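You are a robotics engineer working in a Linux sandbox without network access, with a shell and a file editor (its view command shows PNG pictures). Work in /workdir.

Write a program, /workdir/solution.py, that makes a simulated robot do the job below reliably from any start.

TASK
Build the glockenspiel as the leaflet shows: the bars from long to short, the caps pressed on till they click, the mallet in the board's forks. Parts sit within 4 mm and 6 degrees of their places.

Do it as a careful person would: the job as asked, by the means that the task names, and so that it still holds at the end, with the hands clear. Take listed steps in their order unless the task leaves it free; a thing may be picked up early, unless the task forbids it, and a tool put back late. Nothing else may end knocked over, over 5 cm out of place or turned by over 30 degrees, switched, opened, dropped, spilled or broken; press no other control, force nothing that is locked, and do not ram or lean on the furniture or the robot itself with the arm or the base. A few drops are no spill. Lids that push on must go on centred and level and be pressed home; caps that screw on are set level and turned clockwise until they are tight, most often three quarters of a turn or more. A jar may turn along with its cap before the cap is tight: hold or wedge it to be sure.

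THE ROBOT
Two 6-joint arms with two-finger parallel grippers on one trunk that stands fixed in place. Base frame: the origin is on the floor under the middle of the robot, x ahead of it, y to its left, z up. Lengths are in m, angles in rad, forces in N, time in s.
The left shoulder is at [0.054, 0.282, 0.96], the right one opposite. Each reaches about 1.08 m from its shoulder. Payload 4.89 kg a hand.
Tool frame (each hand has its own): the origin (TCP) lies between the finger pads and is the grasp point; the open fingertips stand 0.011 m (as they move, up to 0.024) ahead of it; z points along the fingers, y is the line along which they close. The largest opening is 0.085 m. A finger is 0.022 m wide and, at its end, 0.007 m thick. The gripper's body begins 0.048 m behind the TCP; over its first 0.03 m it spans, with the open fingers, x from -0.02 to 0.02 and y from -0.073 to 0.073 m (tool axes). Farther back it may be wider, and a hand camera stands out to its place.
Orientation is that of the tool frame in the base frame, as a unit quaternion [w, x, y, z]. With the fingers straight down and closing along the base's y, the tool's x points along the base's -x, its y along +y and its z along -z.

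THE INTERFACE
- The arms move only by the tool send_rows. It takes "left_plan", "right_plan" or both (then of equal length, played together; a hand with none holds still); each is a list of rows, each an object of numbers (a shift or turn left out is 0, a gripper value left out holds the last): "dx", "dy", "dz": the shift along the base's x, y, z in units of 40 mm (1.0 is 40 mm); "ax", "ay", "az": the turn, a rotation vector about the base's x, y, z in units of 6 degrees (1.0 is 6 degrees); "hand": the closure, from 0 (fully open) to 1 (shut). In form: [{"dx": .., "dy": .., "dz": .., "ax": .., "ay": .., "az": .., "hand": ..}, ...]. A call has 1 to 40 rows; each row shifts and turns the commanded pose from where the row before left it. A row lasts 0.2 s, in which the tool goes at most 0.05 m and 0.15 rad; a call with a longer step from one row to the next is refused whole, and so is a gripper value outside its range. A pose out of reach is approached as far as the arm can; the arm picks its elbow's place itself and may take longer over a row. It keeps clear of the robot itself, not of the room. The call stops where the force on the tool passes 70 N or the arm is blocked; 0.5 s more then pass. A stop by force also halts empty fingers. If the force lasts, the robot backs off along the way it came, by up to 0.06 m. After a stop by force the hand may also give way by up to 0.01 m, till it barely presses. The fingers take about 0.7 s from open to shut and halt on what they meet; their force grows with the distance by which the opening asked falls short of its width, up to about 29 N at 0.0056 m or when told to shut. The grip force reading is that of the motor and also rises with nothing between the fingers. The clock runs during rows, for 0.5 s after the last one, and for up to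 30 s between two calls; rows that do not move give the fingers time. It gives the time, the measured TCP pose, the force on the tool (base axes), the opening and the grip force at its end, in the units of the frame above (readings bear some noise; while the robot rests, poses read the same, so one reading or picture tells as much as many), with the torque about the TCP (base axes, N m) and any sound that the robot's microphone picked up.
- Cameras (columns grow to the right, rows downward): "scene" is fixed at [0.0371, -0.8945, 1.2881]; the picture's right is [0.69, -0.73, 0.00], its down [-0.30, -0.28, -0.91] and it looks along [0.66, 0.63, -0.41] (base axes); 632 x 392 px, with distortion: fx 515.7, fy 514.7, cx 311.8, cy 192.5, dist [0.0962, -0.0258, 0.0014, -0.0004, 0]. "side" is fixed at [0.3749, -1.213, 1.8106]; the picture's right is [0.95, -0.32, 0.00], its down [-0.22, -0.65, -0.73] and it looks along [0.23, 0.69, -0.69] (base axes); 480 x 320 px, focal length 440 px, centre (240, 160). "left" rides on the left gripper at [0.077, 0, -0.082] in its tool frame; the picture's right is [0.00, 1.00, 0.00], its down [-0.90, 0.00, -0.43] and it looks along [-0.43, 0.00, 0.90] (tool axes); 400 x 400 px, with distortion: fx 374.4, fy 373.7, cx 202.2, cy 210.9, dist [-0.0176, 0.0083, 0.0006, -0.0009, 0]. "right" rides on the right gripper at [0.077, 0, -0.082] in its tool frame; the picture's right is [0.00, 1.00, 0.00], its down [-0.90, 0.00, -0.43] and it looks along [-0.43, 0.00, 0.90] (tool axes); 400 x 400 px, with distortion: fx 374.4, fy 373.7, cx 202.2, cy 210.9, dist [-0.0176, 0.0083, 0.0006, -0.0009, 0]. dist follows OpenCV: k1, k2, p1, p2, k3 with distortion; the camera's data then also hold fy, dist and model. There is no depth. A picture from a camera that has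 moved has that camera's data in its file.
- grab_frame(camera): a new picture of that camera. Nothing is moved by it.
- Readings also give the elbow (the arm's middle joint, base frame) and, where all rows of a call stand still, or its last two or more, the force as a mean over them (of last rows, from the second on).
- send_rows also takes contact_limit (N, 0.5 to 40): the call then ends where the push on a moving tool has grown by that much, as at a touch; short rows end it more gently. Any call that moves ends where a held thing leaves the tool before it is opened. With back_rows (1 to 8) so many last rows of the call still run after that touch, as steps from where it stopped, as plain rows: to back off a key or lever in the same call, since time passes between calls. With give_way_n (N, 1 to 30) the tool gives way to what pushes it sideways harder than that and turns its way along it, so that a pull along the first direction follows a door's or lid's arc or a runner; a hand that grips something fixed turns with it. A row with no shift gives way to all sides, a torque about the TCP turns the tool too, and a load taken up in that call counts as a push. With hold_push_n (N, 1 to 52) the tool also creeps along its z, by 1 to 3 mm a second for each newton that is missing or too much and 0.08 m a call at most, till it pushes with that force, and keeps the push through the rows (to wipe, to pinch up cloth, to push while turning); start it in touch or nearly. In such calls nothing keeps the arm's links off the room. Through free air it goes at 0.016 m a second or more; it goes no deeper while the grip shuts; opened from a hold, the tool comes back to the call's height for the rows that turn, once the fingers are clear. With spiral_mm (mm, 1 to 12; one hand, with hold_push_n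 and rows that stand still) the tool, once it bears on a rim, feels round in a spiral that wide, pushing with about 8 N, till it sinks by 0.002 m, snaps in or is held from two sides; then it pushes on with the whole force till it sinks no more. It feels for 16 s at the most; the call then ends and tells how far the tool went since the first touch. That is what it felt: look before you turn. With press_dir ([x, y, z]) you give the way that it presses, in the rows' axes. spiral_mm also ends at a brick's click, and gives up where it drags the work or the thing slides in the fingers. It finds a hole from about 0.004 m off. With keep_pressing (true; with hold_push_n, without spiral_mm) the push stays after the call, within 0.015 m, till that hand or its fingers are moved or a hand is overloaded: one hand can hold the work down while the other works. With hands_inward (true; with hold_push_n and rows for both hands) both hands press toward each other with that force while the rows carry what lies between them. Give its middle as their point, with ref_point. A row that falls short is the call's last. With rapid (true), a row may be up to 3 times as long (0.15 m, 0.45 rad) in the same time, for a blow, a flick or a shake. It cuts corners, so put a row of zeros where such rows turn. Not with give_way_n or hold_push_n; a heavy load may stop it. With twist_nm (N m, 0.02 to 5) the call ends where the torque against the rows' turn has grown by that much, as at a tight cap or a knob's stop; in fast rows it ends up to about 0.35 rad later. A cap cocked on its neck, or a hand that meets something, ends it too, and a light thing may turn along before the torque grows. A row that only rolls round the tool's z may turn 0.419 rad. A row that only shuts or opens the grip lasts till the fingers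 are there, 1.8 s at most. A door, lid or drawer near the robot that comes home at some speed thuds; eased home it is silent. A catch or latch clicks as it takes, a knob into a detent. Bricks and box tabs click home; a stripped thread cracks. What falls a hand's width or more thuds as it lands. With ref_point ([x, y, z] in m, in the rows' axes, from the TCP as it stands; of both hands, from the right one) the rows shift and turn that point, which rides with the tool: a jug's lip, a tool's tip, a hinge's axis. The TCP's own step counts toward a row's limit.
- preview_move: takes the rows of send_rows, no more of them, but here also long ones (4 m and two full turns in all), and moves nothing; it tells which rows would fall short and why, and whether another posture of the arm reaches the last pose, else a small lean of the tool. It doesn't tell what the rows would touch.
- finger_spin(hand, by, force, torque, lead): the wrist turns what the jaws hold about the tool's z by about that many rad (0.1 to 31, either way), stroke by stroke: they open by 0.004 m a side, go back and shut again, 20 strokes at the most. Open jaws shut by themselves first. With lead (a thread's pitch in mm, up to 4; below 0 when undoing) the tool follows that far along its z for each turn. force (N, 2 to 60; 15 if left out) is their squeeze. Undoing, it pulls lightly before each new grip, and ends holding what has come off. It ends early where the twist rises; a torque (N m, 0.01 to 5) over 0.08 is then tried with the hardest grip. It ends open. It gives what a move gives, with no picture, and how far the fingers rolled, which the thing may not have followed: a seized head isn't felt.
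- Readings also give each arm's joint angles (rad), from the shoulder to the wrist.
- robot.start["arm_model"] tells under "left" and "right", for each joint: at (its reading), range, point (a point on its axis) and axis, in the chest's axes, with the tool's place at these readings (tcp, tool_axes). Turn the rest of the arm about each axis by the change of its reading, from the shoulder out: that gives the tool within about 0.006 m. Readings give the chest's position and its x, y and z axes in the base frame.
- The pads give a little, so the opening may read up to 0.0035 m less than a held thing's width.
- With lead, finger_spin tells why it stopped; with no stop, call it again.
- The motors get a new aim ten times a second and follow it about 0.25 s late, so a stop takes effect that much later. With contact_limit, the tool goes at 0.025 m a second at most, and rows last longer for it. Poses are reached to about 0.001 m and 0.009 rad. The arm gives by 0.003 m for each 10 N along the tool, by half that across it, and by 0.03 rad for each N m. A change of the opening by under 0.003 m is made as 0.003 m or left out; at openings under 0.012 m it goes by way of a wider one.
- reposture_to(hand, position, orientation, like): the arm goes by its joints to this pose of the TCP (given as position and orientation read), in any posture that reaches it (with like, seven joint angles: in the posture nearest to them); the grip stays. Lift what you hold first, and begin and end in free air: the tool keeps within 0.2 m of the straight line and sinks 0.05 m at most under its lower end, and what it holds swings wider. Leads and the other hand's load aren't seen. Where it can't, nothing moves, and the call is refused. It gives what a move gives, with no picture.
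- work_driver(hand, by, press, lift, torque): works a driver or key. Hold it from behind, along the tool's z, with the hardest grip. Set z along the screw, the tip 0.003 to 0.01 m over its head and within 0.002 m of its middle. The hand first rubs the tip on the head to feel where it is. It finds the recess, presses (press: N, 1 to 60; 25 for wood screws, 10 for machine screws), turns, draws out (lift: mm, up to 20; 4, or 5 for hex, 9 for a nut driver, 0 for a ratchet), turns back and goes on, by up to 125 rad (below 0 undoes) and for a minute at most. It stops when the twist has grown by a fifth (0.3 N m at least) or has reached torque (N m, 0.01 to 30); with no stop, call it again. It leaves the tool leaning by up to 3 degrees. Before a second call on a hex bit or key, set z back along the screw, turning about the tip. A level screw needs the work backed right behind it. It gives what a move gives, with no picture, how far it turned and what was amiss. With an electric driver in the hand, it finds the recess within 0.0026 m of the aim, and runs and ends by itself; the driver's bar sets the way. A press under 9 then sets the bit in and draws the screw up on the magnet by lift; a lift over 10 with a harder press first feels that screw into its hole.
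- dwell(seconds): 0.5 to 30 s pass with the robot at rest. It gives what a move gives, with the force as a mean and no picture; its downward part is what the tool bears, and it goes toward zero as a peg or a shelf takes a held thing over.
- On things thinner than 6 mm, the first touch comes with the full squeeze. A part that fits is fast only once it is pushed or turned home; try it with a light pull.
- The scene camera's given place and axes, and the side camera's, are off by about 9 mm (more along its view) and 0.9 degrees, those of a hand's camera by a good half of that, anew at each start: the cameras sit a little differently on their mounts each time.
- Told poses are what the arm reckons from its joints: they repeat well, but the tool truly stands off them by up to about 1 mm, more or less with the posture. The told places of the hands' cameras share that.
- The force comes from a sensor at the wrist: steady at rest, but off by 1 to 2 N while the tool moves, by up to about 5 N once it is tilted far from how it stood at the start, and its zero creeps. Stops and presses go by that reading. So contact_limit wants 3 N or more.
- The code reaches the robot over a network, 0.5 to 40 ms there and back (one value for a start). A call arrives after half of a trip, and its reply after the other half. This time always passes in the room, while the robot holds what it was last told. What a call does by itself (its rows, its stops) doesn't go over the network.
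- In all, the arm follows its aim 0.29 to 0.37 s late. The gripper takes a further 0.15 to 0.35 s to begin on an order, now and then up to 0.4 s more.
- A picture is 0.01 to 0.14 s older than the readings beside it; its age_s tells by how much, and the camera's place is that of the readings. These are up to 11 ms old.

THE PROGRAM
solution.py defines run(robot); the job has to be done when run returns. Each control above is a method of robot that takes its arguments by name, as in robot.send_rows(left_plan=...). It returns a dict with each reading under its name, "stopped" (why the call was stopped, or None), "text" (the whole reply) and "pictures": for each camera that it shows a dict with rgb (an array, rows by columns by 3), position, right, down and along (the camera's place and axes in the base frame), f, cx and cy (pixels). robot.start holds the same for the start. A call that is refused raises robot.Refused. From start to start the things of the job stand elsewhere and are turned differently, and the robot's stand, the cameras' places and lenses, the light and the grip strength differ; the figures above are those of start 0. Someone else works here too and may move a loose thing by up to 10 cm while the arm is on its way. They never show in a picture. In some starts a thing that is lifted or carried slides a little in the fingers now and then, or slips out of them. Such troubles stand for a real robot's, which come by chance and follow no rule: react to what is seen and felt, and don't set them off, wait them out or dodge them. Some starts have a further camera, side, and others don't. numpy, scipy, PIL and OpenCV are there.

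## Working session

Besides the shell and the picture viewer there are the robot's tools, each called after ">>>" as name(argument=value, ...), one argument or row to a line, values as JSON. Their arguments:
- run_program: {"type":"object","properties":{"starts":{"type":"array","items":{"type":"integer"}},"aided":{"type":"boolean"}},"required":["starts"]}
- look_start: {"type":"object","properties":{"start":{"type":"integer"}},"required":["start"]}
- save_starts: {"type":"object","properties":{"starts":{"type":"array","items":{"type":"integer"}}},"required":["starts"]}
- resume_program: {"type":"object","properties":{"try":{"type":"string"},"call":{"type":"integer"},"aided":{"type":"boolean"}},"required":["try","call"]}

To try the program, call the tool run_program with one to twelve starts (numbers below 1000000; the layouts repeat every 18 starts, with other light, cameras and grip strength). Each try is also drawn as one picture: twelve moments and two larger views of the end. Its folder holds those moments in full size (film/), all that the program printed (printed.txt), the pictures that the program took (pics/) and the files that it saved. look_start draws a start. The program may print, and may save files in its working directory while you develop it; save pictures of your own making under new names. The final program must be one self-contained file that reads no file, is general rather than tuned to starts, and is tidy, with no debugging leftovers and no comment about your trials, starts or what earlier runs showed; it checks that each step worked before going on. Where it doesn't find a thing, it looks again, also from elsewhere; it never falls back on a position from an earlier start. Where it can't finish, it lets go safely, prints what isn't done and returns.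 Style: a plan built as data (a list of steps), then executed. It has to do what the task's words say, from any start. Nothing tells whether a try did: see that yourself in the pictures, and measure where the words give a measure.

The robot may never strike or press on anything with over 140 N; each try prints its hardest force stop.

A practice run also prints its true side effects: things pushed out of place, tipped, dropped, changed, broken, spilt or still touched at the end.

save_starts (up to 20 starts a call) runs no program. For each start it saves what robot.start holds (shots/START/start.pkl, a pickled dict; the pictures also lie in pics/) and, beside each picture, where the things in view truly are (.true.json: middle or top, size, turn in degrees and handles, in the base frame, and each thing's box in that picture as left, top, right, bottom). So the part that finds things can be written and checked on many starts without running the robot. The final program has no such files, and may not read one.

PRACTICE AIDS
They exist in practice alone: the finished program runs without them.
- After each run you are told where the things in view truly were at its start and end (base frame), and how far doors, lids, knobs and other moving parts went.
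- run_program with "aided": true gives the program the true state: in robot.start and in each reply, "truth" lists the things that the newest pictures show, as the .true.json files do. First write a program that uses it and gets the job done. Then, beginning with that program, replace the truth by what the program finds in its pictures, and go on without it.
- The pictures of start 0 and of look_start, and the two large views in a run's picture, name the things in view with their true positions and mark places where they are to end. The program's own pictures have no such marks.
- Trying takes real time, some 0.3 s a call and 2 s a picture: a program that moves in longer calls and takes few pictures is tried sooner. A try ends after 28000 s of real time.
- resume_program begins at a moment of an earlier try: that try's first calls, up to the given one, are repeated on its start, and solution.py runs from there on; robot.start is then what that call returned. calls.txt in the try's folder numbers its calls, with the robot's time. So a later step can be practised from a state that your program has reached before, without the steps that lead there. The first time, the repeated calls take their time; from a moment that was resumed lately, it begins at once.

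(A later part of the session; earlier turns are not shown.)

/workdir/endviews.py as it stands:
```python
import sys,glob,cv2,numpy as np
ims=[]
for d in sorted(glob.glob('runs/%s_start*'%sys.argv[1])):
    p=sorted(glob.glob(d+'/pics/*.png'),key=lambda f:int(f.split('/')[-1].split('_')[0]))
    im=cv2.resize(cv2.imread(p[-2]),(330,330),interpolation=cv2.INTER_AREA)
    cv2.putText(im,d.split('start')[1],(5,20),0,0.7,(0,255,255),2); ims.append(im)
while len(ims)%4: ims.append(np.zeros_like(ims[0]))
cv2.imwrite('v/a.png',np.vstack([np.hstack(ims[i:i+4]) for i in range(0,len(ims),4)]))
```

>>> run_program(
  starts=[240,254,255,256,257,258,259,260,261,262,263,264],
  aided=false,
)

```text
start 240: the program ran to its end; ended at 1229 s after 733 calls; force stops 0; side effects: none; picture: runs/064_start240/film.png
truly, at the start (base frame, m): glockenspiel board middle [0.79, 0.06, 0.735], turned -92.0 degrees; red felted rail middle [0.727, -0.158, 0.739], turned 0.0 degrees; green felted rail middle [0.872, -0.389, 0.736], turned 166.0 degrees; red bar middle [0.646, 0.395, 0.734], turned -89.0 degrees; orange bar middle [0.825, 0.354, 0.734], turned -88.0 degrees; yellow bar middle [0.649, 0.285, 0.734], turned -89.0 degrees; green bar middle [0.821, 0.464, 0.734], turned -88.0 degrees; teal bar middle [0.827, 0.299, 0.734], turned -88.0 degrees; blue bar middle [0.645, 0.45, 0.734], turned -89.0 degrees; purple bar middle [0.823, 0.409, 0.734], turned -88.0 degrees; pink bar middle [0.648, 0.34, 0.734], turned -89.0 degrees; mallet middle [0.6, 0.061, 0.741], turned -92.0 degrees; pin cap middle [1.002, -0.291, 0.726], turned 132.0 degrees; pin cap middle [0.698, -0.327, 0.726], turned 36.0 degrees; pin cap middle [0.645, -0.238, 0.726], turned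 114.0 degrees; pin cap middle [0.935, -0.177, 0.726], turned -14.0 degrees
truly, at the end (base frame, m): glockenspiel board middle [0.791, 0.059, 0.735], turned -92.0 degrees; red felted rail middle [0.847, 0.057, 0.748], turned -96.0 degrees; green felted rail middle [0.772, 0.06, 0.745], turned -89.0 degrees; red bar middle [0.814, 0.171, 0.753], turned -93.0 degrees; orange bar middle [0.813, 0.138, 0.753], turned -92.0 degrees; yellow bar middle [0.812, 0.107, 0.753], turned -93.0 degrees; green bar middle [0.81, 0.075, 0.753], turned -93.0 degrees; teal bar middle [0.809, 0.043, 0.753], turned -93.0 degrees; blue bar middle [0.808, 0.011, 0.753], turned -93.0 degrees; purple bar middle [0.806, -0.021, 0.753], turned -93.0 degrees; pink bar middle [0.805, -0.053, 0.753], turned -93.0 degrees; mallet middle [0.697, 0.063, 0.746], turned -92.0 degrees; pin cap middle [0.839, -0.023, 0.763], turned -170.0 degrees; pin cap middle [0.836, -0.055, 0.763], turned 79.0 degrees; pin cap middle [0.842, 0.009, 0.763], turned -175.0 degrees; pin cap middle [0.852, 0.105, 0.763], turned 12.0 degrees
Trying to fit the red rail: it slipped out of the fingers.
Trying to fit the red rail: it slipped out of the fingers.
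Trying to fit the red rail: the red rail isn't in the hand.
Trying to fit the red bar: it slipped out of the fingers.
Trying to fit the mallet: the mallet doesn't sit right.

start 254: the program ran to its end; ended at 932 s after 576 calls; force stops 0; side effects: none; picture: runs/064_start254/film.png
truly, at the start (base frame, m): glockenspiel board middle [0.83, -0.084, 0.735], turned -89.0 degrees; red felted rail middle [0.614, -0.215, 0.739], turned -90.0 degrees; green felted rail middle [0.898, -0.358, 0.736], turned -173.0 degrees; red bar middle [0.712, 0.246, 0.734], turned -85.0 degrees; orange bar middle [0.913, 0.195, 0.734], turned -98.0 degrees; yellow bar middle [0.721, 0.136, 0.734], turned -85.0 degrees; green bar middle [0.928, 0.304, 0.734], turned -98.0 degrees; teal bar middle [0.905, 0.14, 0.734], turned -98.0 degrees; blue bar middle [0.708, 0.301, 0.734], turned -85.0 degrees; purple bar middle [0.92, 0.249, 0.734], turned -98.0 degrees; pink bar middle [0.716, 0.191, 0.734], turned -85.0 degrees; mallet middle [0.666, -0.065, 0.741], turned -89.0 degrees; pin cap middle [0.889, -0.482, 0.726], turned 106.0 degrees; pin cap middle [0.768, -0.456, 0.726], turned -71.0 degrees; pin cap middle [0.726, -0.472, 0.726], turned 75.0 degrees; pin cap middle [0.82, -0.27, 0.726], turned 24.0 degrees
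truly, at the end (base frame, m): glockenspiel board middle [0.832, -0.083, 0.735], turned -89.0 degrees; red felted rail middle [0.888, -0.082, 0.748], turned -92.0 degrees; green felted rail middle [0.812, -0.084, 0.745], turned -85.0 degrees; red bar middle [0.847, 0.029, 0.753], turned -88.0 degrees; orange bar middle [0.848, -0.003, 0.753], turned -88.0 degrees; yellow bar middle [0.849, -0.034, 0.753], turned -88.0 degrees; green bar middle [0.85, -0.066, 0.753], turned -88.0 degrees; teal bar middle [0.851, -0.098, 0.753], turned -88.0 degrees; blue bar middle [0.852, -0.13, 0.753], turned -88.0 degrees; purple bar middle [0.852, -0.163, 0.753], turned -88.0 degrees; pink bar middle [0.853, -0.194, 0.753], turned -88.0 degrees; mallet middle [0.737, -0.085, 0.746], turned -88.0 degrees; pin cap middle [0.886, -0.13, 0.763], turned 167.0 degrees; pin cap middle [0.887, -0.098, 0.763], turned -9.0 degrees; pin cap middle [0.885, -0.162, 0.763], turned -95.0 degrees; pin cap middle [0.89, -0.033, 0.763], turned 56.0 degrees
Trying to fit the orange bar: it slipped out of the fingers.
Trying to fit the purple bar's cap: it slipped out of the fingers.

start 255: the program ran to its end; ended at 828 s after 508 calls; force stops 0; side effects: none; picture: runs/064_start255/film.png
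truly, at the start (base frame, m): glockenspiel board middle [0.876, 0.009, 0.735], turned -96.0 degrees; red felted rail middle [0.829, -0.195, 0.739], turned -2.0 degrees; green felted rail middle [0.829, -0.28, 0.736], turned -3.0 degrees; red bar middle [0.722, 0.372, 0.734], turned -91.0 degrees; orange bar middle [0.936, 0.301, 0.734], turned -82.0 degrees; yellow bar middle [0.721, 0.262, 0.734], turned -91.0 degrees; green bar middle [0.92, 0.409, 0.734], turned -82.0 degrees; teal bar middle [0.944, 0.246, 0.734], turned -82.0 degrees; blue bar middle [0.723, 0.427, 0.734], turned -91.0 degrees; purple bar middle [0.928, 0.355, 0.734], turned -82.0 degrees; pink bar middle [0.722, 0.317, 0.734], turned -91.0 degrees; mallet middle [0.641, -0.063, 0.741], turned -92.0 degrees; pin cap middle [0.826, -0.364, 0.726], turned -106.0 degrees; pin cap middle [0.68, -0.343, 0.726], turned -58.0 degrees; pin cap middle [0.632, -0.232, 0.726], turned 86.0 degrees; pin cap middle [0.717, -0.36, 0.726], turned 79.0 degrees
truly, at the end (base frame, m): glockenspiel board middle [0.877, 0.009, 0.735], turned -96.0 degrees; red felted rail middle [0.933, 0.004, 0.748], turned 81.0 degrees; green felted rail middle [0.857, 0.012, 0.745], turned 87.0 degrees; red bar middle [0.907, 0.12, 0.753], turned -96.0 degrees; orange bar middle [0.904, 0.089, 0.753], turned -96.0 degrees; yellow bar middle [0.901, 0.056, 0.753], turned -96.0 degrees; green bar middle [0.897, 0.024, 0.753], turned -95.0 degrees; teal bar middle [0.894, -0.007, 0.753], turned -96.0 degrees; blue bar middle [0.891, -0.039, 0.753], turned -96.0 degrees; purple bar middle [0.887, -0.072, 0.753], turned -95.0 degrees; pink bar middle [0.884, -0.103, 0.753], turned -96.0 degrees; mallet middle [0.782, 0.019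, 0.746], turned -95.0 degrees; pin cap middle [0.936, 0.02, 0.763], turned -66.0 degrees; pin cap middle [0.921, -0.075, 0.763], turned -18.0 degrees; pin cap middle [0.941, 0.052, 0.763], turned 81.0 degrees; pin cap middle [0.926, -0.043, 0.763], turned 119.0 degrees
Trying to fit the red bar's cap: the fingers didn't shut on the red bar's cap.

start 256: the program ran to its end; ended at 767 s after 473 calls; force stops 0; side effects: none; picture: runs/064_start256/film.png
truly, at the start (base frame, m): glockenspiel board middle [0.856, -0.088, 0.735], turned 90.0 degrees; red felted rail middle [0.821, -0.284, 0.739], turned 2.0 degrees; green felted rail middle [0.965, -0.393, 0.736], turned -1.0 degrees; red bar middle [0.732, 0.267, 0.734], turned -90.0 degrees; orange bar middle [0.924, 0.18, 0.734], turned -109.0 degrees; yellow bar middle [0.731, 0.157, 0.734], turned -90.0 degrees; green bar middle [0.96, 0.284, 0.734], turned -109.0 degrees; teal bar middle [0.906, 0.128, 0.734], turned -109.0 degrees; blue bar middle [0.732, 0.322, 0.734], turned -90.0 degrees; purple bar middle [0.942, 0.232, 0.734], turned -109.0 degrees; pink bar middle [0.731, 0.212, 0.734], turned -90.0 degrees; mallet middle [0.679, -0.019, 0.741], turned -74.0 degrees; pin cap middle [0.668, -0.334, 0.726], turned -75.0 degrees; pin cap middle [0.789, -0.383, 0.726], turned -106.0 degrees; pin cap middle [0.832, -0.428, 0.726], turned 32.0 degrees; pin cap middle [0.694, -0.187, 0.726], turned -60.0 degrees
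truly, at the end (base frame, m): glockenspiel board middle [0.857, -0.087, 0.735], turned 90.0 degrees; red felted rail middle [0.802, -0.087, 0.748], turned 87.0 degrees; green felted rail middle [0.877, -0.087, 0.745], turned 94.0 degrees; red bar middle [0.84, -0.199, 0.753], turned -90.0 degrees; orange bar middle [0.839, -0.167, 0.753], turned -90.0 degrees; yellow bar middle [0.839, -0.136, 0.753], turned -90.0 degrees; green bar middle [0.839, -0.103, 0.753], turned -89.0 degrees; teal bar middle [0.839, -0.071, 0.753], turned -90.0 degrees; blue bar middle [0.839, -0.039, 0.753], turned -90.0 degrees; purple bar middle [0.838, -0.007, 0.753], turned -90.0 degrees; pink bar middle [0.839, 0.025, 0.753], turned -90.0 degrees; mallet middle [0.952, -0.087, 0.746], turned 91.0 degrees; pin cap middle [0.798, -0.167, 0.763], turned -30.0 degrees; pin cap middle [0.802, -0.103, 0.763], turned -31.0 degrees; pin cap middle [0.803, -0.071, 0.763], turned 122.0 degrees; pin cap middle [0.797, -0.199, 0.763], turned -45.0 degrees

start 257: the program ran to its end; ended at 691 s after 463 calls; force stops 0; side effects: none; picture: runs/064_start257/film.png
truly, at the start (base frame, m): glockenspiel board middle [0.79, -0.095, 0.735], turned -96.0 degrees; red felted rail middle [0.743, -0.314, 0.739], turned 0.0 degrees; green felted rail middle [0.728, -0.385, 0.736], turned 0.0 degrees; red bar middle [0.66, 0.23, 0.734], turned -88.0 degrees; orange bar middle [0.91, 0.205, 0.734], turned -123.0 degrees; yellow bar middle [0.664, 0.121, 0.734], turned -88.0 degrees; green bar middle [0.969, 0.297, 0.734], turned -123.0 degrees; teal bar middle [0.88, 0.159, 0.734], turned -123.0 degrees; blue bar middle [0.658, 0.285, 0.734], turned -88.0 degrees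; purple bar middle [0.939, 0.251, 0.734], turned -123.0 degrees; pink bar middle [0.662, 0.175, 0.734], turned -88.0 degrees; mallet middle [0.608, -0.099, 0.741], turned -99.0 degrees; pin cap middle [0.567, -0.325, 0.726], turned -17.0 degrees; pin cap middle [0.92, -0.48, 0.726], turned 178.0 degrees; pin cap middle [0.94, -0.301, 0.726], turned 146.0 degrees; pin cap middle [0.779, -0.484, 0.726], turned 89.0 degrees
truly, at the end (base frame, m): glockenspiel board middle [0.792, -0.095, 0.735], turned -96.0 degrees; red felted rail middle [0.848, -0.1, 0.748], turned 81.0 degrees; green felted rail middle [0.772, -0.092, 0.745], turned 87.0 degrees; red bar middle [0.822, 0.016, 0.753], turned -95.0 degrees; orange bar middle [0.819, -0.015, 0.753], turned -96.0 degrees; yellow bar middle [0.815, -0.047, 0.753], turned -96.0 degrees; green bar middle [0.812, -0.079, 0.753], turned -96.0 degrees; teal bar middle [0.809, -0.112, 0.753], turned -96.0 degrees; blue bar middle [0.806, -0.142, 0.753], turned -96.0 degrees; purple bar middle [0.802, -0.175, 0.753], turned -96.0 degrees; pink bar middle [0.799, -0.207, 0.753], turned -96.0 degrees; mallet middle [0.697, -0.084, 0.746], turned -96.0 degrees; pin cap middle [0.85, -0.084, 0.763], turned 23.0 degrees; pin cap middle [0.845, -0.115, 0.763], turned -127.0 degrees; pin cap middle [0.861, -0.021, 0.763], turned 167.0 degrees; pin cap middle [0.84, -0.147, 0.763], turned 144.0 degrees

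start 258: the program ran to its end; ended at 747 s after 467 calls; force stops 0; side effects: none; picture: runs/064_start258/film.png
truly, at the start (base frame, m): glockenspiel board middle [0.79, 0.06, 0.735], turned -92.0 degrees; red felted rail middle [0.727, -0.158, 0.739], turned 0.0 degrees; green felted rail middle [0.872, -0.389, 0.736], turned 166.0 degrees; red bar middle [0.646, 0.395, 0.734], turned -89.0 degrees; orange bar middle [0.825, 0.354, 0.734], turned -88.0 degrees; yellow bar middle [0.649, 0.285, 0.734], turned -89.0 degrees; green bar middle [0.821, 0.464, 0.734], turned -88.0 degrees; teal bar middle [0.827, 0.299, 0.734], turned -88.0 degrees; blue bar middle [0.645, 0.45, 0.734], turned -89.0 degrees; purple bar middle [0.823, 0.409, 0.734], turned -88.0 degrees; pink bar middle [0.648, 0.34, 0.734], turned -89.0 degrees; mallet middle [0.6, 0.061, 0.741], turned -92.0 degrees; pin cap middle [1.002, -0.291, 0.726], turned 132.0 degrees; pin cap middle [0.698, -0.327, 0.726], turned 36.0 degrees; pin cap middle [0.645, -0.238, 0.726], turned 114.0 degrees; pin cap middle [0.935, -0.177, 0.726], turned -14.0 degrees
truly, at the end (base frame, m): glockenspiel board middle [0.791, 0.06, 0.735], turned -92.0 degrees; red felted rail middle [0.847, 0.058, 0.748], turned -96.0 degrees; green felted rail middle [0.772, 0.061, 0.745], turned -89.0 degrees; red bar middle [0.815, 0.173, 0.753], turned -92.0 degrees; orange bar middle [0.814, 0.14, 0.753], turned -93.0 degrees; yellow bar middle [0.813, 0.109, 0.753], turned -92.0 degrees; green bar middle [0.812, 0.077, 0.753], turned -92.0 degrees; teal bar middle [0.81, 0.043, 0.753], turned -93.0 degrees; blue bar middle [0.809, 0.012, 0.753], turned -92.0 degrees; purple bar middle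 [0.807, -0.02, 0.753], turned -93.0 degrees; pink bar middle [0.806, -0.052, 0.753], turned -92.0 degrees; mallet middle [0.697, 0.064, 0.746], turned -92.0 degrees; pin cap middle [0.839, -0.022, 0.763], turned -170.0 degrees; pin cap middle [0.836, -0.053, 0.763], turned 80.0 degrees; pin cap middle [0.843, 0.01, 0.763], turned -174.0 degrees; pin cap middle [0.852, 0.106, 0.763], turned 28.0 degrees

start 259: the program ran to its end; ended at 689 s after 459 calls; force stops 0; side effects: none; picture: runs/064_start259/film.png
truly, at the start (base frame, m): glockenspiel board middle [0.791, -0.004, 0.735], turned -91.0 degrees; red felted rail middle [0.736, -0.21, 0.739], turned 2.0 degrees; green felted rail middle [0.765, -0.262, 0.736], turned 0.0 degrees; red bar middle [0.678, 0.302, 0.734], turned -87.0 degrees; orange bar middle [0.856, 0.303, 0.734], turned -89.0 degrees; yellow bar middle [0.684, 0.192, 0.734], turned -87.0 degrees; green bar middle [0.853, 0.413, 0.734], turned -89.0 degrees; teal bar middle [0.857, 0.248, 0.734], turned -89.0 degrees; blue bar middle [0.675, 0.357, 0.734], turned -87.0 degrees; purple bar middle [0.854, 0.358, 0.734], turned -89.0 degrees; pink bar middle [0.681, 0.247, 0.734], turned -87.0 degrees; mallet middle [0.594, 0.025, 0.741], turned -95.0 degrees; pin cap middle [0.784, -0.342, 0.726], turned 5.0 degrees; pin cap middle [0.635, -0.348, 0.726], turned -167.0 degrees; pin cap middle [0.878, -0.314, 0.726], turned -30.0 degrees; pin cap middle [0.953, -0.25, 0.726], turned -89.0 degrees
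truly, at the end (base frame, m): glockenspiel board middle [0.792, -0.004, 0.735], turned -91.0 degrees; red felted rail middle [0.849, -0.005, 0.748], turned 86.0 degrees; green felted rail middle [0.773, -0.003, 0.745], turned 93.0 degrees; red bar middle [0.813, 0.109, 0.753], turned -91.0 degrees; orange bar middle [0.812, 0.077, 0.753], turned -91.0 degrees; yellow bar middle [0.812, 0.045, 0.753], turned -91.0 degrees; green bar middle [0.811, 0.012, 0.753], turned -91.0 degrees; teal bar middle [0.811, -0.019, 0.753], turned -91.0 degrees; blue bar middle [0.811, -0.052, 0.753], turned -91.0 degrees; purple bar middle [0.81, -0.084, 0.753], turned -91.0 degrees; pink bar middle [0.81, -0.116, 0.753], turned -91.0 degrees; mallet middle [0.698, -0.002, 0.746], turned -90.0 degrees; pin cap middle [0.843, -0.085, 0.763], turned 50.0 degrees; pin cap middle [0.841, -0.117, 0.763], turned -122.0 degrees; pin cap middle [0.847, -0.021, 0.763], turned 45.0 degrees; pin cap middle [0.85, 0.011, 0.763], turned -15.0 degrees

start 260: the program ran to its end; ended at 755 s after 495 calls; force stops 0; side effects: none; picture: runs/064_start260/film.png
truly, at the start (base frame, m): glockenspiel board middle [0.837, 0.064, 0.735], turned -88.0 degrees; red felted rail middle [0.796, -0.376, 0.739], turned -1.0 degrees; green felted rail middle [0.821, -0.261, 0.736], turned -4.0 degrees; red bar middle [0.706, 0.38, 0.734], turned -89.0 degrees; orange bar middle [0.918, 0.352, 0.734], turned -91.0 degrees; yellow bar middle [0.709, 0.271, 0.734], turned -89.0 degrees; green bar middle [0.92, 0.462, 0.734], turned -91.0 degrees; teal bar middle [0.916, 0.297, 0.734], turned -91.0 degrees; blue bar middle [0.705, 0.435, 0.734], turned -89.0 degrees; purple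 bar middle [0.919, 0.407, 0.734], turned -91.0 degrees; pink bar middle [0.708, 0.326, 0.734], turned -89.0 degrees; mallet middle [0.648, 0.04, 0.741], turned -84.0 degrees; pin cap middle [0.874, -0.174, 0.726], turned -97.0 degrees; pin cap middle [0.713, -0.17, 0.726], turned -50.0 degrees; pin cap middle [0.758, -0.171, 0.726], turned 31.0 degrees; pin cap middle [0.703, -0.135, 0.726], turned 85.0 degrees
truly, at the end (base frame, m): glockenspiel board middle [0.838, 0.064, 0.735], turned -88.0 degrees; red felted rail middle [0.894, 0.065, 0.748], turned 88.0 degrees; green felted rail middle [0.818, 0.064, 0.745], turned 95.0 degrees; red bar middle [0.852, 0.176, 0.753], turned -89.0 degrees; orange bar middle [0.853, 0.144, 0.753], turned -89.0 degrees; yellow bar middle [0.854, 0.112, 0.753], turned -89.0 degrees; green bar middle [0.855, 0.08, 0.753], turned -89.0 degrees; teal bar middle [0.856, 0.049, 0.753], turned -89.0 degrees; blue bar middle [0.857, 0.016, 0.753], turned -89.0 degrees; purple bar middle [0.858, -0.016, 0.753], turned -89.0 degrees; pink bar middle [0.859, -0.048, 0.753], turned -89.0 degrees; mallet middle [0.743, 0.061, 0.746], turned -88.0 degrees; pin cap middle [0.896, 0.145, 0.763], turned -94.0 degrees; pin cap middle [0.893, 0.049, 0.763], turned -78.0 degrees; pin cap middle [0.894, 0.081, 0.763], turned -12.0 degrees; pin cap middle [0.895, 0.113, 0.763], turned 41.0 degrees

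start 261: the program ran to its end; ended at 847 s after 522 calls; force stops 0; side effects: none; picture: runs/064_start261/film.png
truly, at the start (base frame, m): glockenspiel board middle [0.877, -0.016, 0.735], turned -175.0 degrees; red felted rail middle [0.861, -0.215, 0.739], turned -8.0 degrees; green felted rail middle [0.773, -0.334, 0.736], turned 172.0 degrees; red bar middle [0.716, 0.308, 0.734], turned -101.0 degrees; orange bar middle [0.948, 0.232, 0.734], turned -110.0 degrees; yellow bar middle [0.695, 0.2, 0.734], turned -101.0 degrees; green bar middle [0.985, 0.336, 0.734], turned -110.0 degrees; teal bar middle [0.929, 0.181, 0.734], turned -110.0 degrees; blue bar middle [0.727, 0.362, 0.734], turned -101.0 degrees; purple bar middle [0.966, 0.284, 0.734], turned -110.0 degrees; pink bar middle [0.705, 0.254, 0.734], turned -101.0 degrees; mallet middle [0.656, -0.082, 0.741], turned -79.0 degrees; pin cap middle [0.773, -0.453, 0.726], turned -102.0 degrees; pin cap middle [0.802, -0.492, 0.726], turned 155.0 degrees; pin cap middle [0.74, -0.477, 0.726], turned -15.0 degrees; pin cap middle [0.946, -0.416, 0.726], turned 98.0 degrees
truly, at the end (base frame, m): glockenspiel board middle [0.878, -0.016, 0.735], turned -175.0 degrees; red felted rail middle [0.883, -0.071, 0.748], turned 2.0 degrees; green felted rail middle [0.877, 0.004, 0.745], turned -172.0 degrees; red bar middle [0.991, -0.024, 0.753], turned -176.0 degrees; orange bar middle [0.96, -0.027, 0.753], turned -176.0 degrees; yellow bar middle [0.928, -0.029, 0.753], turned -175.0 degrees; green bar middle [0.896, -0.032, 0.753], turned -175.0 degrees; teal bar middle [0.864, -0.035, 0.753], turned -175.0 degrees; blue bar middle [0.832, -0.037, 0.753], turned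 -175.0 degrees; purple bar middle [0.8, -0.04, 0.753], turned -176.0 degrees; pink bar middle [0.768, -0.043, 0.753], turned -176.0 degrees; mallet middle [0.87, 0.078, 0.746], turned -175.0 degrees; pin cap middle [0.899, -0.07, 0.763], turned -67.0 degrees; pin cap middle [0.803, -0.073, 0.763], turned 174.0 degrees; pin cap middle [0.835, -0.072, 0.763], turned 32.0 degrees; pin cap middle [0.995, -0.067, 0.763], turned 119.0 degrees
Trying to fit the red rail: the red rail isn't in the hand.
Trying to fit the teal bar: it slipped out of the fingers.

start 262: the program ran to its end; ended at 716 s after 470 calls; force stops 0; side effects: none; picture: runs/064_start262/film.png
truly, at the start (base frame, m): glockenspiel board middle [0.803, -0.112, 0.735], turned -92.0 degrees; red felted rail middle [0.78, -0.318, 0.739], turned 2.0 degrees; green felted rail middle [0.715, -0.392, 0.736], turned 3.0 degrees; red bar middle [0.668, 0.207, 0.734], turned -88.0 degrees; orange bar middle [0.879, 0.198, 0.734], turned -111.0 degrees; yellow bar middle [0.671, 0.097, 0.734], turned -88.0 degrees; green bar middle [0.919, 0.3, 0.734], turned -111.0 degrees; teal bar middle [0.859, 0.147, 0.734], turned -111.0 degrees; blue bar middle [0.666, 0.262, 0.734], turned -88.0 degrees; purple bar middle [0.899, 0.249, 0.734], turned -111.0 degrees; pink bar middle [0.669, 0.152, 0.734], turned -88.0 degrees; mallet middle [0.61, -0.083, 0.741], turned -91.0 degrees; pin cap middle [0.651, -0.23, 0.726], turned 166.0 degrees; pin cap middle [0.604, -0.236, 0.726], turned 96.0 degrees; pin cap middle [0.905, -0.389, 0.726], turned 164.0 degrees; pin cap middle [0.595, -0.299, 0.726], turned 177.0 degrees
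truly, at the end (base frame, m): glockenspiel board middle [0.804, -0.111, 0.735], turned -92.0 degrees; red felted rail middle [0.86, -0.111, 0.748], turned 85.0 degrees; green felted rail middle [0.784, -0.109, 0.745], turned 92.0 degrees; red bar middle [0.826, 0.002, 0.753], turned -91.0 degrees; orange bar middle [0.825, -0.03, 0.753], turned -91.0 degrees; yellow bar middle [0.824, -0.062, 0.753], turned -91.0 degrees; green bar middle [0.822, -0.094, 0.753], turned -91.0 degrees; teal bar middle [0.822, -0.126, 0.753], turned -92.0 degrees; blue bar middle [0.821, -0.158, 0.753], turned -91.0 degrees; purple bar middle [0.82, -0.19, 0.753], turned -92.0 degrees; pink bar middle [0.819, -0.222, 0.753], turned -92.0 degrees; mallet middle [0.71, -0.107, 0.746], turned -92.0 degrees; pin cap middle [0.869, 0.0, 0.763], turned 149.0 degrees; pin cap middle [0.867, -0.032, 0.763], turned 140.0 degrees; pin cap middle [0.864, -0.063, 0.763], turned -153.0 degrees; pin cap middle [0.858, -0.127, 0.763], turned -140.0 degrees

start 263: the program ran to its end; ended at 900 s after 571 calls; force stops 0; side effects: none; picture: runs/064_start263/film.png
truly, at the start (base frame, m): glockenspiel board middle [0.813, 0.015, 0.735], turned -86.0 degrees; red felted rail middle [0.84, -0.196, 0.739], turned 175.0 degrees; green felted rail middle [0.764, -0.283, 0.736], turned 176.0 degrees; red bar middle [0.674, 0.335, 0.734], turned -91.0 degrees; orange bar middle [0.879, 0.273, 0.734], turned -91.0 degrees; yellow bar middle [0.671, 0.225, 0.734], turned -91.0 degrees; green bar middle [0.881, 0.383, 0.734], turned -91.0 degrees; teal bar middle [0.878, 0.218, 0.734], turned -91.0 degrees; blue bar middle [0.675, 0.39, 0.734], turned -91.0 degrees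; purple bar middle [0.88, 0.328, 0.734], turned -91.0 degrees; pink bar middle [0.672, 0.28, 0.734], turned -91.0 degrees; mallet middle [0.623, 0.078, 0.741], turned -94.0 degrees; pin cap middle [0.697, -0.412, 0.726], turned -131.0 degrees; pin cap middle [0.626, -0.155, 0.726], turned 69.0 degrees; pin cap middle [0.877, -0.385, 0.726], turned -3.0 degrees; pin cap middle [0.633, -0.102, 0.726], turned 26.0 degrees
truly, at the end (base frame, m): glockenspiel board middle [0.815, 0.014, 0.735], turned -87.0 degrees; red felted rail middle [0.871, 0.017, 0.748], turned -90.0 degrees; green felted rail middle [0.796, 0.013, 0.745], turned -83.0 degrees; red bar middle [0.828, 0.128, 0.753], turned -87.0 degrees; orange bar middle [0.83, 0.095, 0.753], turned -87.0 degrees; yellow bar middle [0.832, 0.064, 0.753], turned -87.0 degrees; green bar middle [0.834, 0.031, 0.753], turned -87.0 degrees; teal bar middle [0.835, 0.0, 0.753], turned -87.0 degrees; blue bar middle [0.837, -0.031, 0.753], turned -87.0 degrees; purple bar middle [0.839, -0.064, 0.753], turned -87.0 degrees; pink bar middle [0.841, -0.097, 0.753], turned -87.0 degrees; mallet middle [0.721, 0.009, 0.746], turned -87.0 degrees; pin cap middle [0.871, 0.001, 0.763], turned -46.0 degrees; pin cap middle [0.872, 0.097, 0.763], turned 27.0 degrees; pin cap middle [0.871, 0.033, 0.763], turned 122.0 degrees; pin cap middle [0.872, 0.129, 0.763], turned 14.0 degrees
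Trying to fit the green bar's cap: it slipped out of the fingers.
Trying to fit the teal bar's cap: the fingers didn't shut on the teal bar's cap.

start 264: the program ran to its end; ended at 852 s after 511 calls; force stops 0; side effects: none; picture: runs/064_start264/film.png
truly, at the start (base frame, m): glockenspiel board middle [0.809, -0.048, 0.735], turned 95.0 degrees; red felted rail middle [0.753, -0.268, 0.739], turned 2.0 degrees; green felted rail middle [0.738, -0.308, 0.736], turned 2.0 degrees; red bar middle [0.655, 0.279, 0.734], turned -79.0 degrees; orange bar middle [0.846, 0.213, 0.734], turned -84.0 degrees; yellow bar middle [0.676, 0.171, 0.734], turned -79.0 degrees; green bar middle [0.834, 0.322, 0.734], turned -84.0 degrees; teal bar middle [0.852, 0.158, 0.734], turned -84.0 degrees; blue bar middle [0.644, 0.333, 0.734], turned -79.0 degrees; purple bar middle [0.84, 0.268, 0.734], turned -84.0 degrees; pink bar middle [0.665, 0.225, 0.734], turned -79.0 degrees; mallet middle [0.589, 0.005, 0.741], turned -91.0 degrees; pin cap middle [0.918, -0.404, 0.726], turned 25.0 degrees; pin cap middle [0.767, -0.402, 0.726], turned -8.0 degrees; pin cap middle [0.651, -0.447, 0.726], turned 152.0 degrees; pin cap middle [0.774, -0.364, 0.726], turned -13.0 degrees
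truly, at the end (base frame, m): glockenspiel board middle [0.811, -0.048, 0.735], turned 95.0 degrees; red felted rail middle [0.756, -0.052, 0.748], turned 91.0 degrees; green felted rail middle [0.831, -0.046, 0.745], turned 98.0 degrees; red bar middle [0.803, -0.161, 0.753], turned -85.0 degrees; orange bar middle [0.799, -0.129, 0.753], turned -86.0 degrees; yellow bar middle [0.796, -0.097, 0.753], turned -86.0 degrees; green bar middle [0.794, -0.066, 0.753], turned -86.0 degrees; teal bar middle [0.791, -0.034, 0.753], turned -85.0 degrees; blue bar middle [0.789, -0.002, 0.753], turned -85.0 degrees; purple bar middle [0.786, 0.03, 0.753], turned -85.0 degrees; pink bar middle [0.783, 0.062, 0.753], turned -85.0 degrees; mallet middle [0.905, -0.04, 0.746], turned 95.0 degrees; pin cap middle [0.755, -0.004, 0.763], turned 121.0 degrees; pin cap middle [0.757, -0.1, 0.763], turned 57.0 degrees; pin cap middle [0.754, 0.028, 0.763], turned -114.0 degrees; pin cap middle [0.758, -0.132, 0.763], turned 7.0 degrees
Trying to fit the yellow bar: it slipped out of the fingers.
```

```bash
cd /workdir && python3 endviews.py 064 && python3 margins.py 064 | tail -30
```

```text
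calibrate            n24   0.93 264 #9  | 0.97 256 #20  | 0.97 256 #9  | 0.97 263 #20 
confirm bar          n100  0.95 263 #118 red | 0.95 263 #153 yellow | 0.95 263 #192 teal | 0.96 263 #229 purple
confirm cap          n100  0.76 259 #262 red | 0.84 259 #284 orange | 0.87 255 #322 orange | 0.90 258 #401 purple
confirm mallet       n14   0.00 240 #687 mallet | 0.94 256 #445 mallet | 1.00 240 #612 mallet | 1.00 240 #708 mallet
confirm rail         n26   0.93 260 #64 red | 0.94 264 #84 green | 0.95 254 #92 green | 0.95 255 #64 red
find_board           n12   0.97 255 #5  | 0.98 264 #5  | 1.00 240 #5  | 1.00 254 #5 
review bar           n96   0.97 240 #731 blue | 0.97 255 #506 purple | 0.97 260 #493 blue | 0.97 260 #493 purple
review bar 1-off     n148  0.36 263 #569 blue a0 | 0.39 261 #520 blue a3 | 0.42 256 #471 orange a3 | 0.42 258 #465 red a0
review cap           n96   0.85 256 #471 purple | 0.85 259 #457 purple | 0.88 240 #731 purple | 0.91 260 #493 purple
review cap 1-off     n187  0.60 255 #506 pink a1 | 0.61 264 #509 blue a2 | 0.62 264 #509 green a2 | 0.63 264 #509 purple a2
review mallet        n12   0.80 258 #465 mallet | 0.88 262 #468 mallet | 0.90 256 #471 mallet | 0.92 240 #731 mallet
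review mallet 1-off  n21   0.66 256 #471 mallet a5 | 0.69 258 #465 mallet a5 | 0.73 261 #520 mallet a4 | 0.75 255 #506 mallet a0
seated bar           n96   0.95 254 #292 purple | 0.95 254 #312 pink | 0.95 262 #240 purple | 0.96 240 #432 pink
seated bar 1-off     n151  0.49 255 #121 red a1 | 0.57 254 #216 yellow a0 | 0.58 255 #139 orange a0 | 0.58 256 #250 purple a0
seated cap           n96   0.79 259 #409 purple | 0.83 260 #460 pink | 0.84 259 #367 teal | 0.85 260 #313 orange
seated cap 1-off     n171  0.42 261 #333 red a2 | 0.46 240 #473 orange a0 | 0.46 255 #337 orange a2 | 0.49 262 #438 pink a1
seated mallet        n16   0.11 240 #640 mallet | 0.17 240 #646 mallet | 0.24 240 #653 mallet | 0.40 240 #647 mallet
seated mallet 1-off  n24   0.64 240 #647 mallet a0 | 0.65 257 #455 mallet a4 | 0.65 258 #459 mallet a4 | 0.67 255 #500 mallet a0
seated rail          n28   0.09 240 #69 red | 0.10 240 #75 red | 0.82 240 #125 red | 0.92 260 #96 red
seated rail 1-off    n49   -1.42 240 #125 red a2 | -0.67 240 #119 red a2 | 0.53 240 #175 red a2 | 0.53 240 #221 green a2
see_held bar         n395  0.90 261 #174 yellow | 0.91 263 #257 pink | 0.92 261 #159 orange | 0.92 262 #133 orange
see_held cap         n301  0.56 256 #408 purple | 0.56 260 #353 green | 0.56 261 #419 teal | 0.56 261 #460 purple
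see_held mallet      n58   0.06 240 #627 mallet | 0.09 240 #620 mallet | 0.11 240 #635 mallet | 0.11 240 #637 mallet
see_held rail        n105  0.83 260 #91 red | 0.84 260 #81 red | 0.84 260 #88 red | 0.86 260 #93 red
track                n767  0.42 240 #75/2 | 0.47 240 #69/2 | 0.73 255 #424/16 | 0.83 240 #640/20
```

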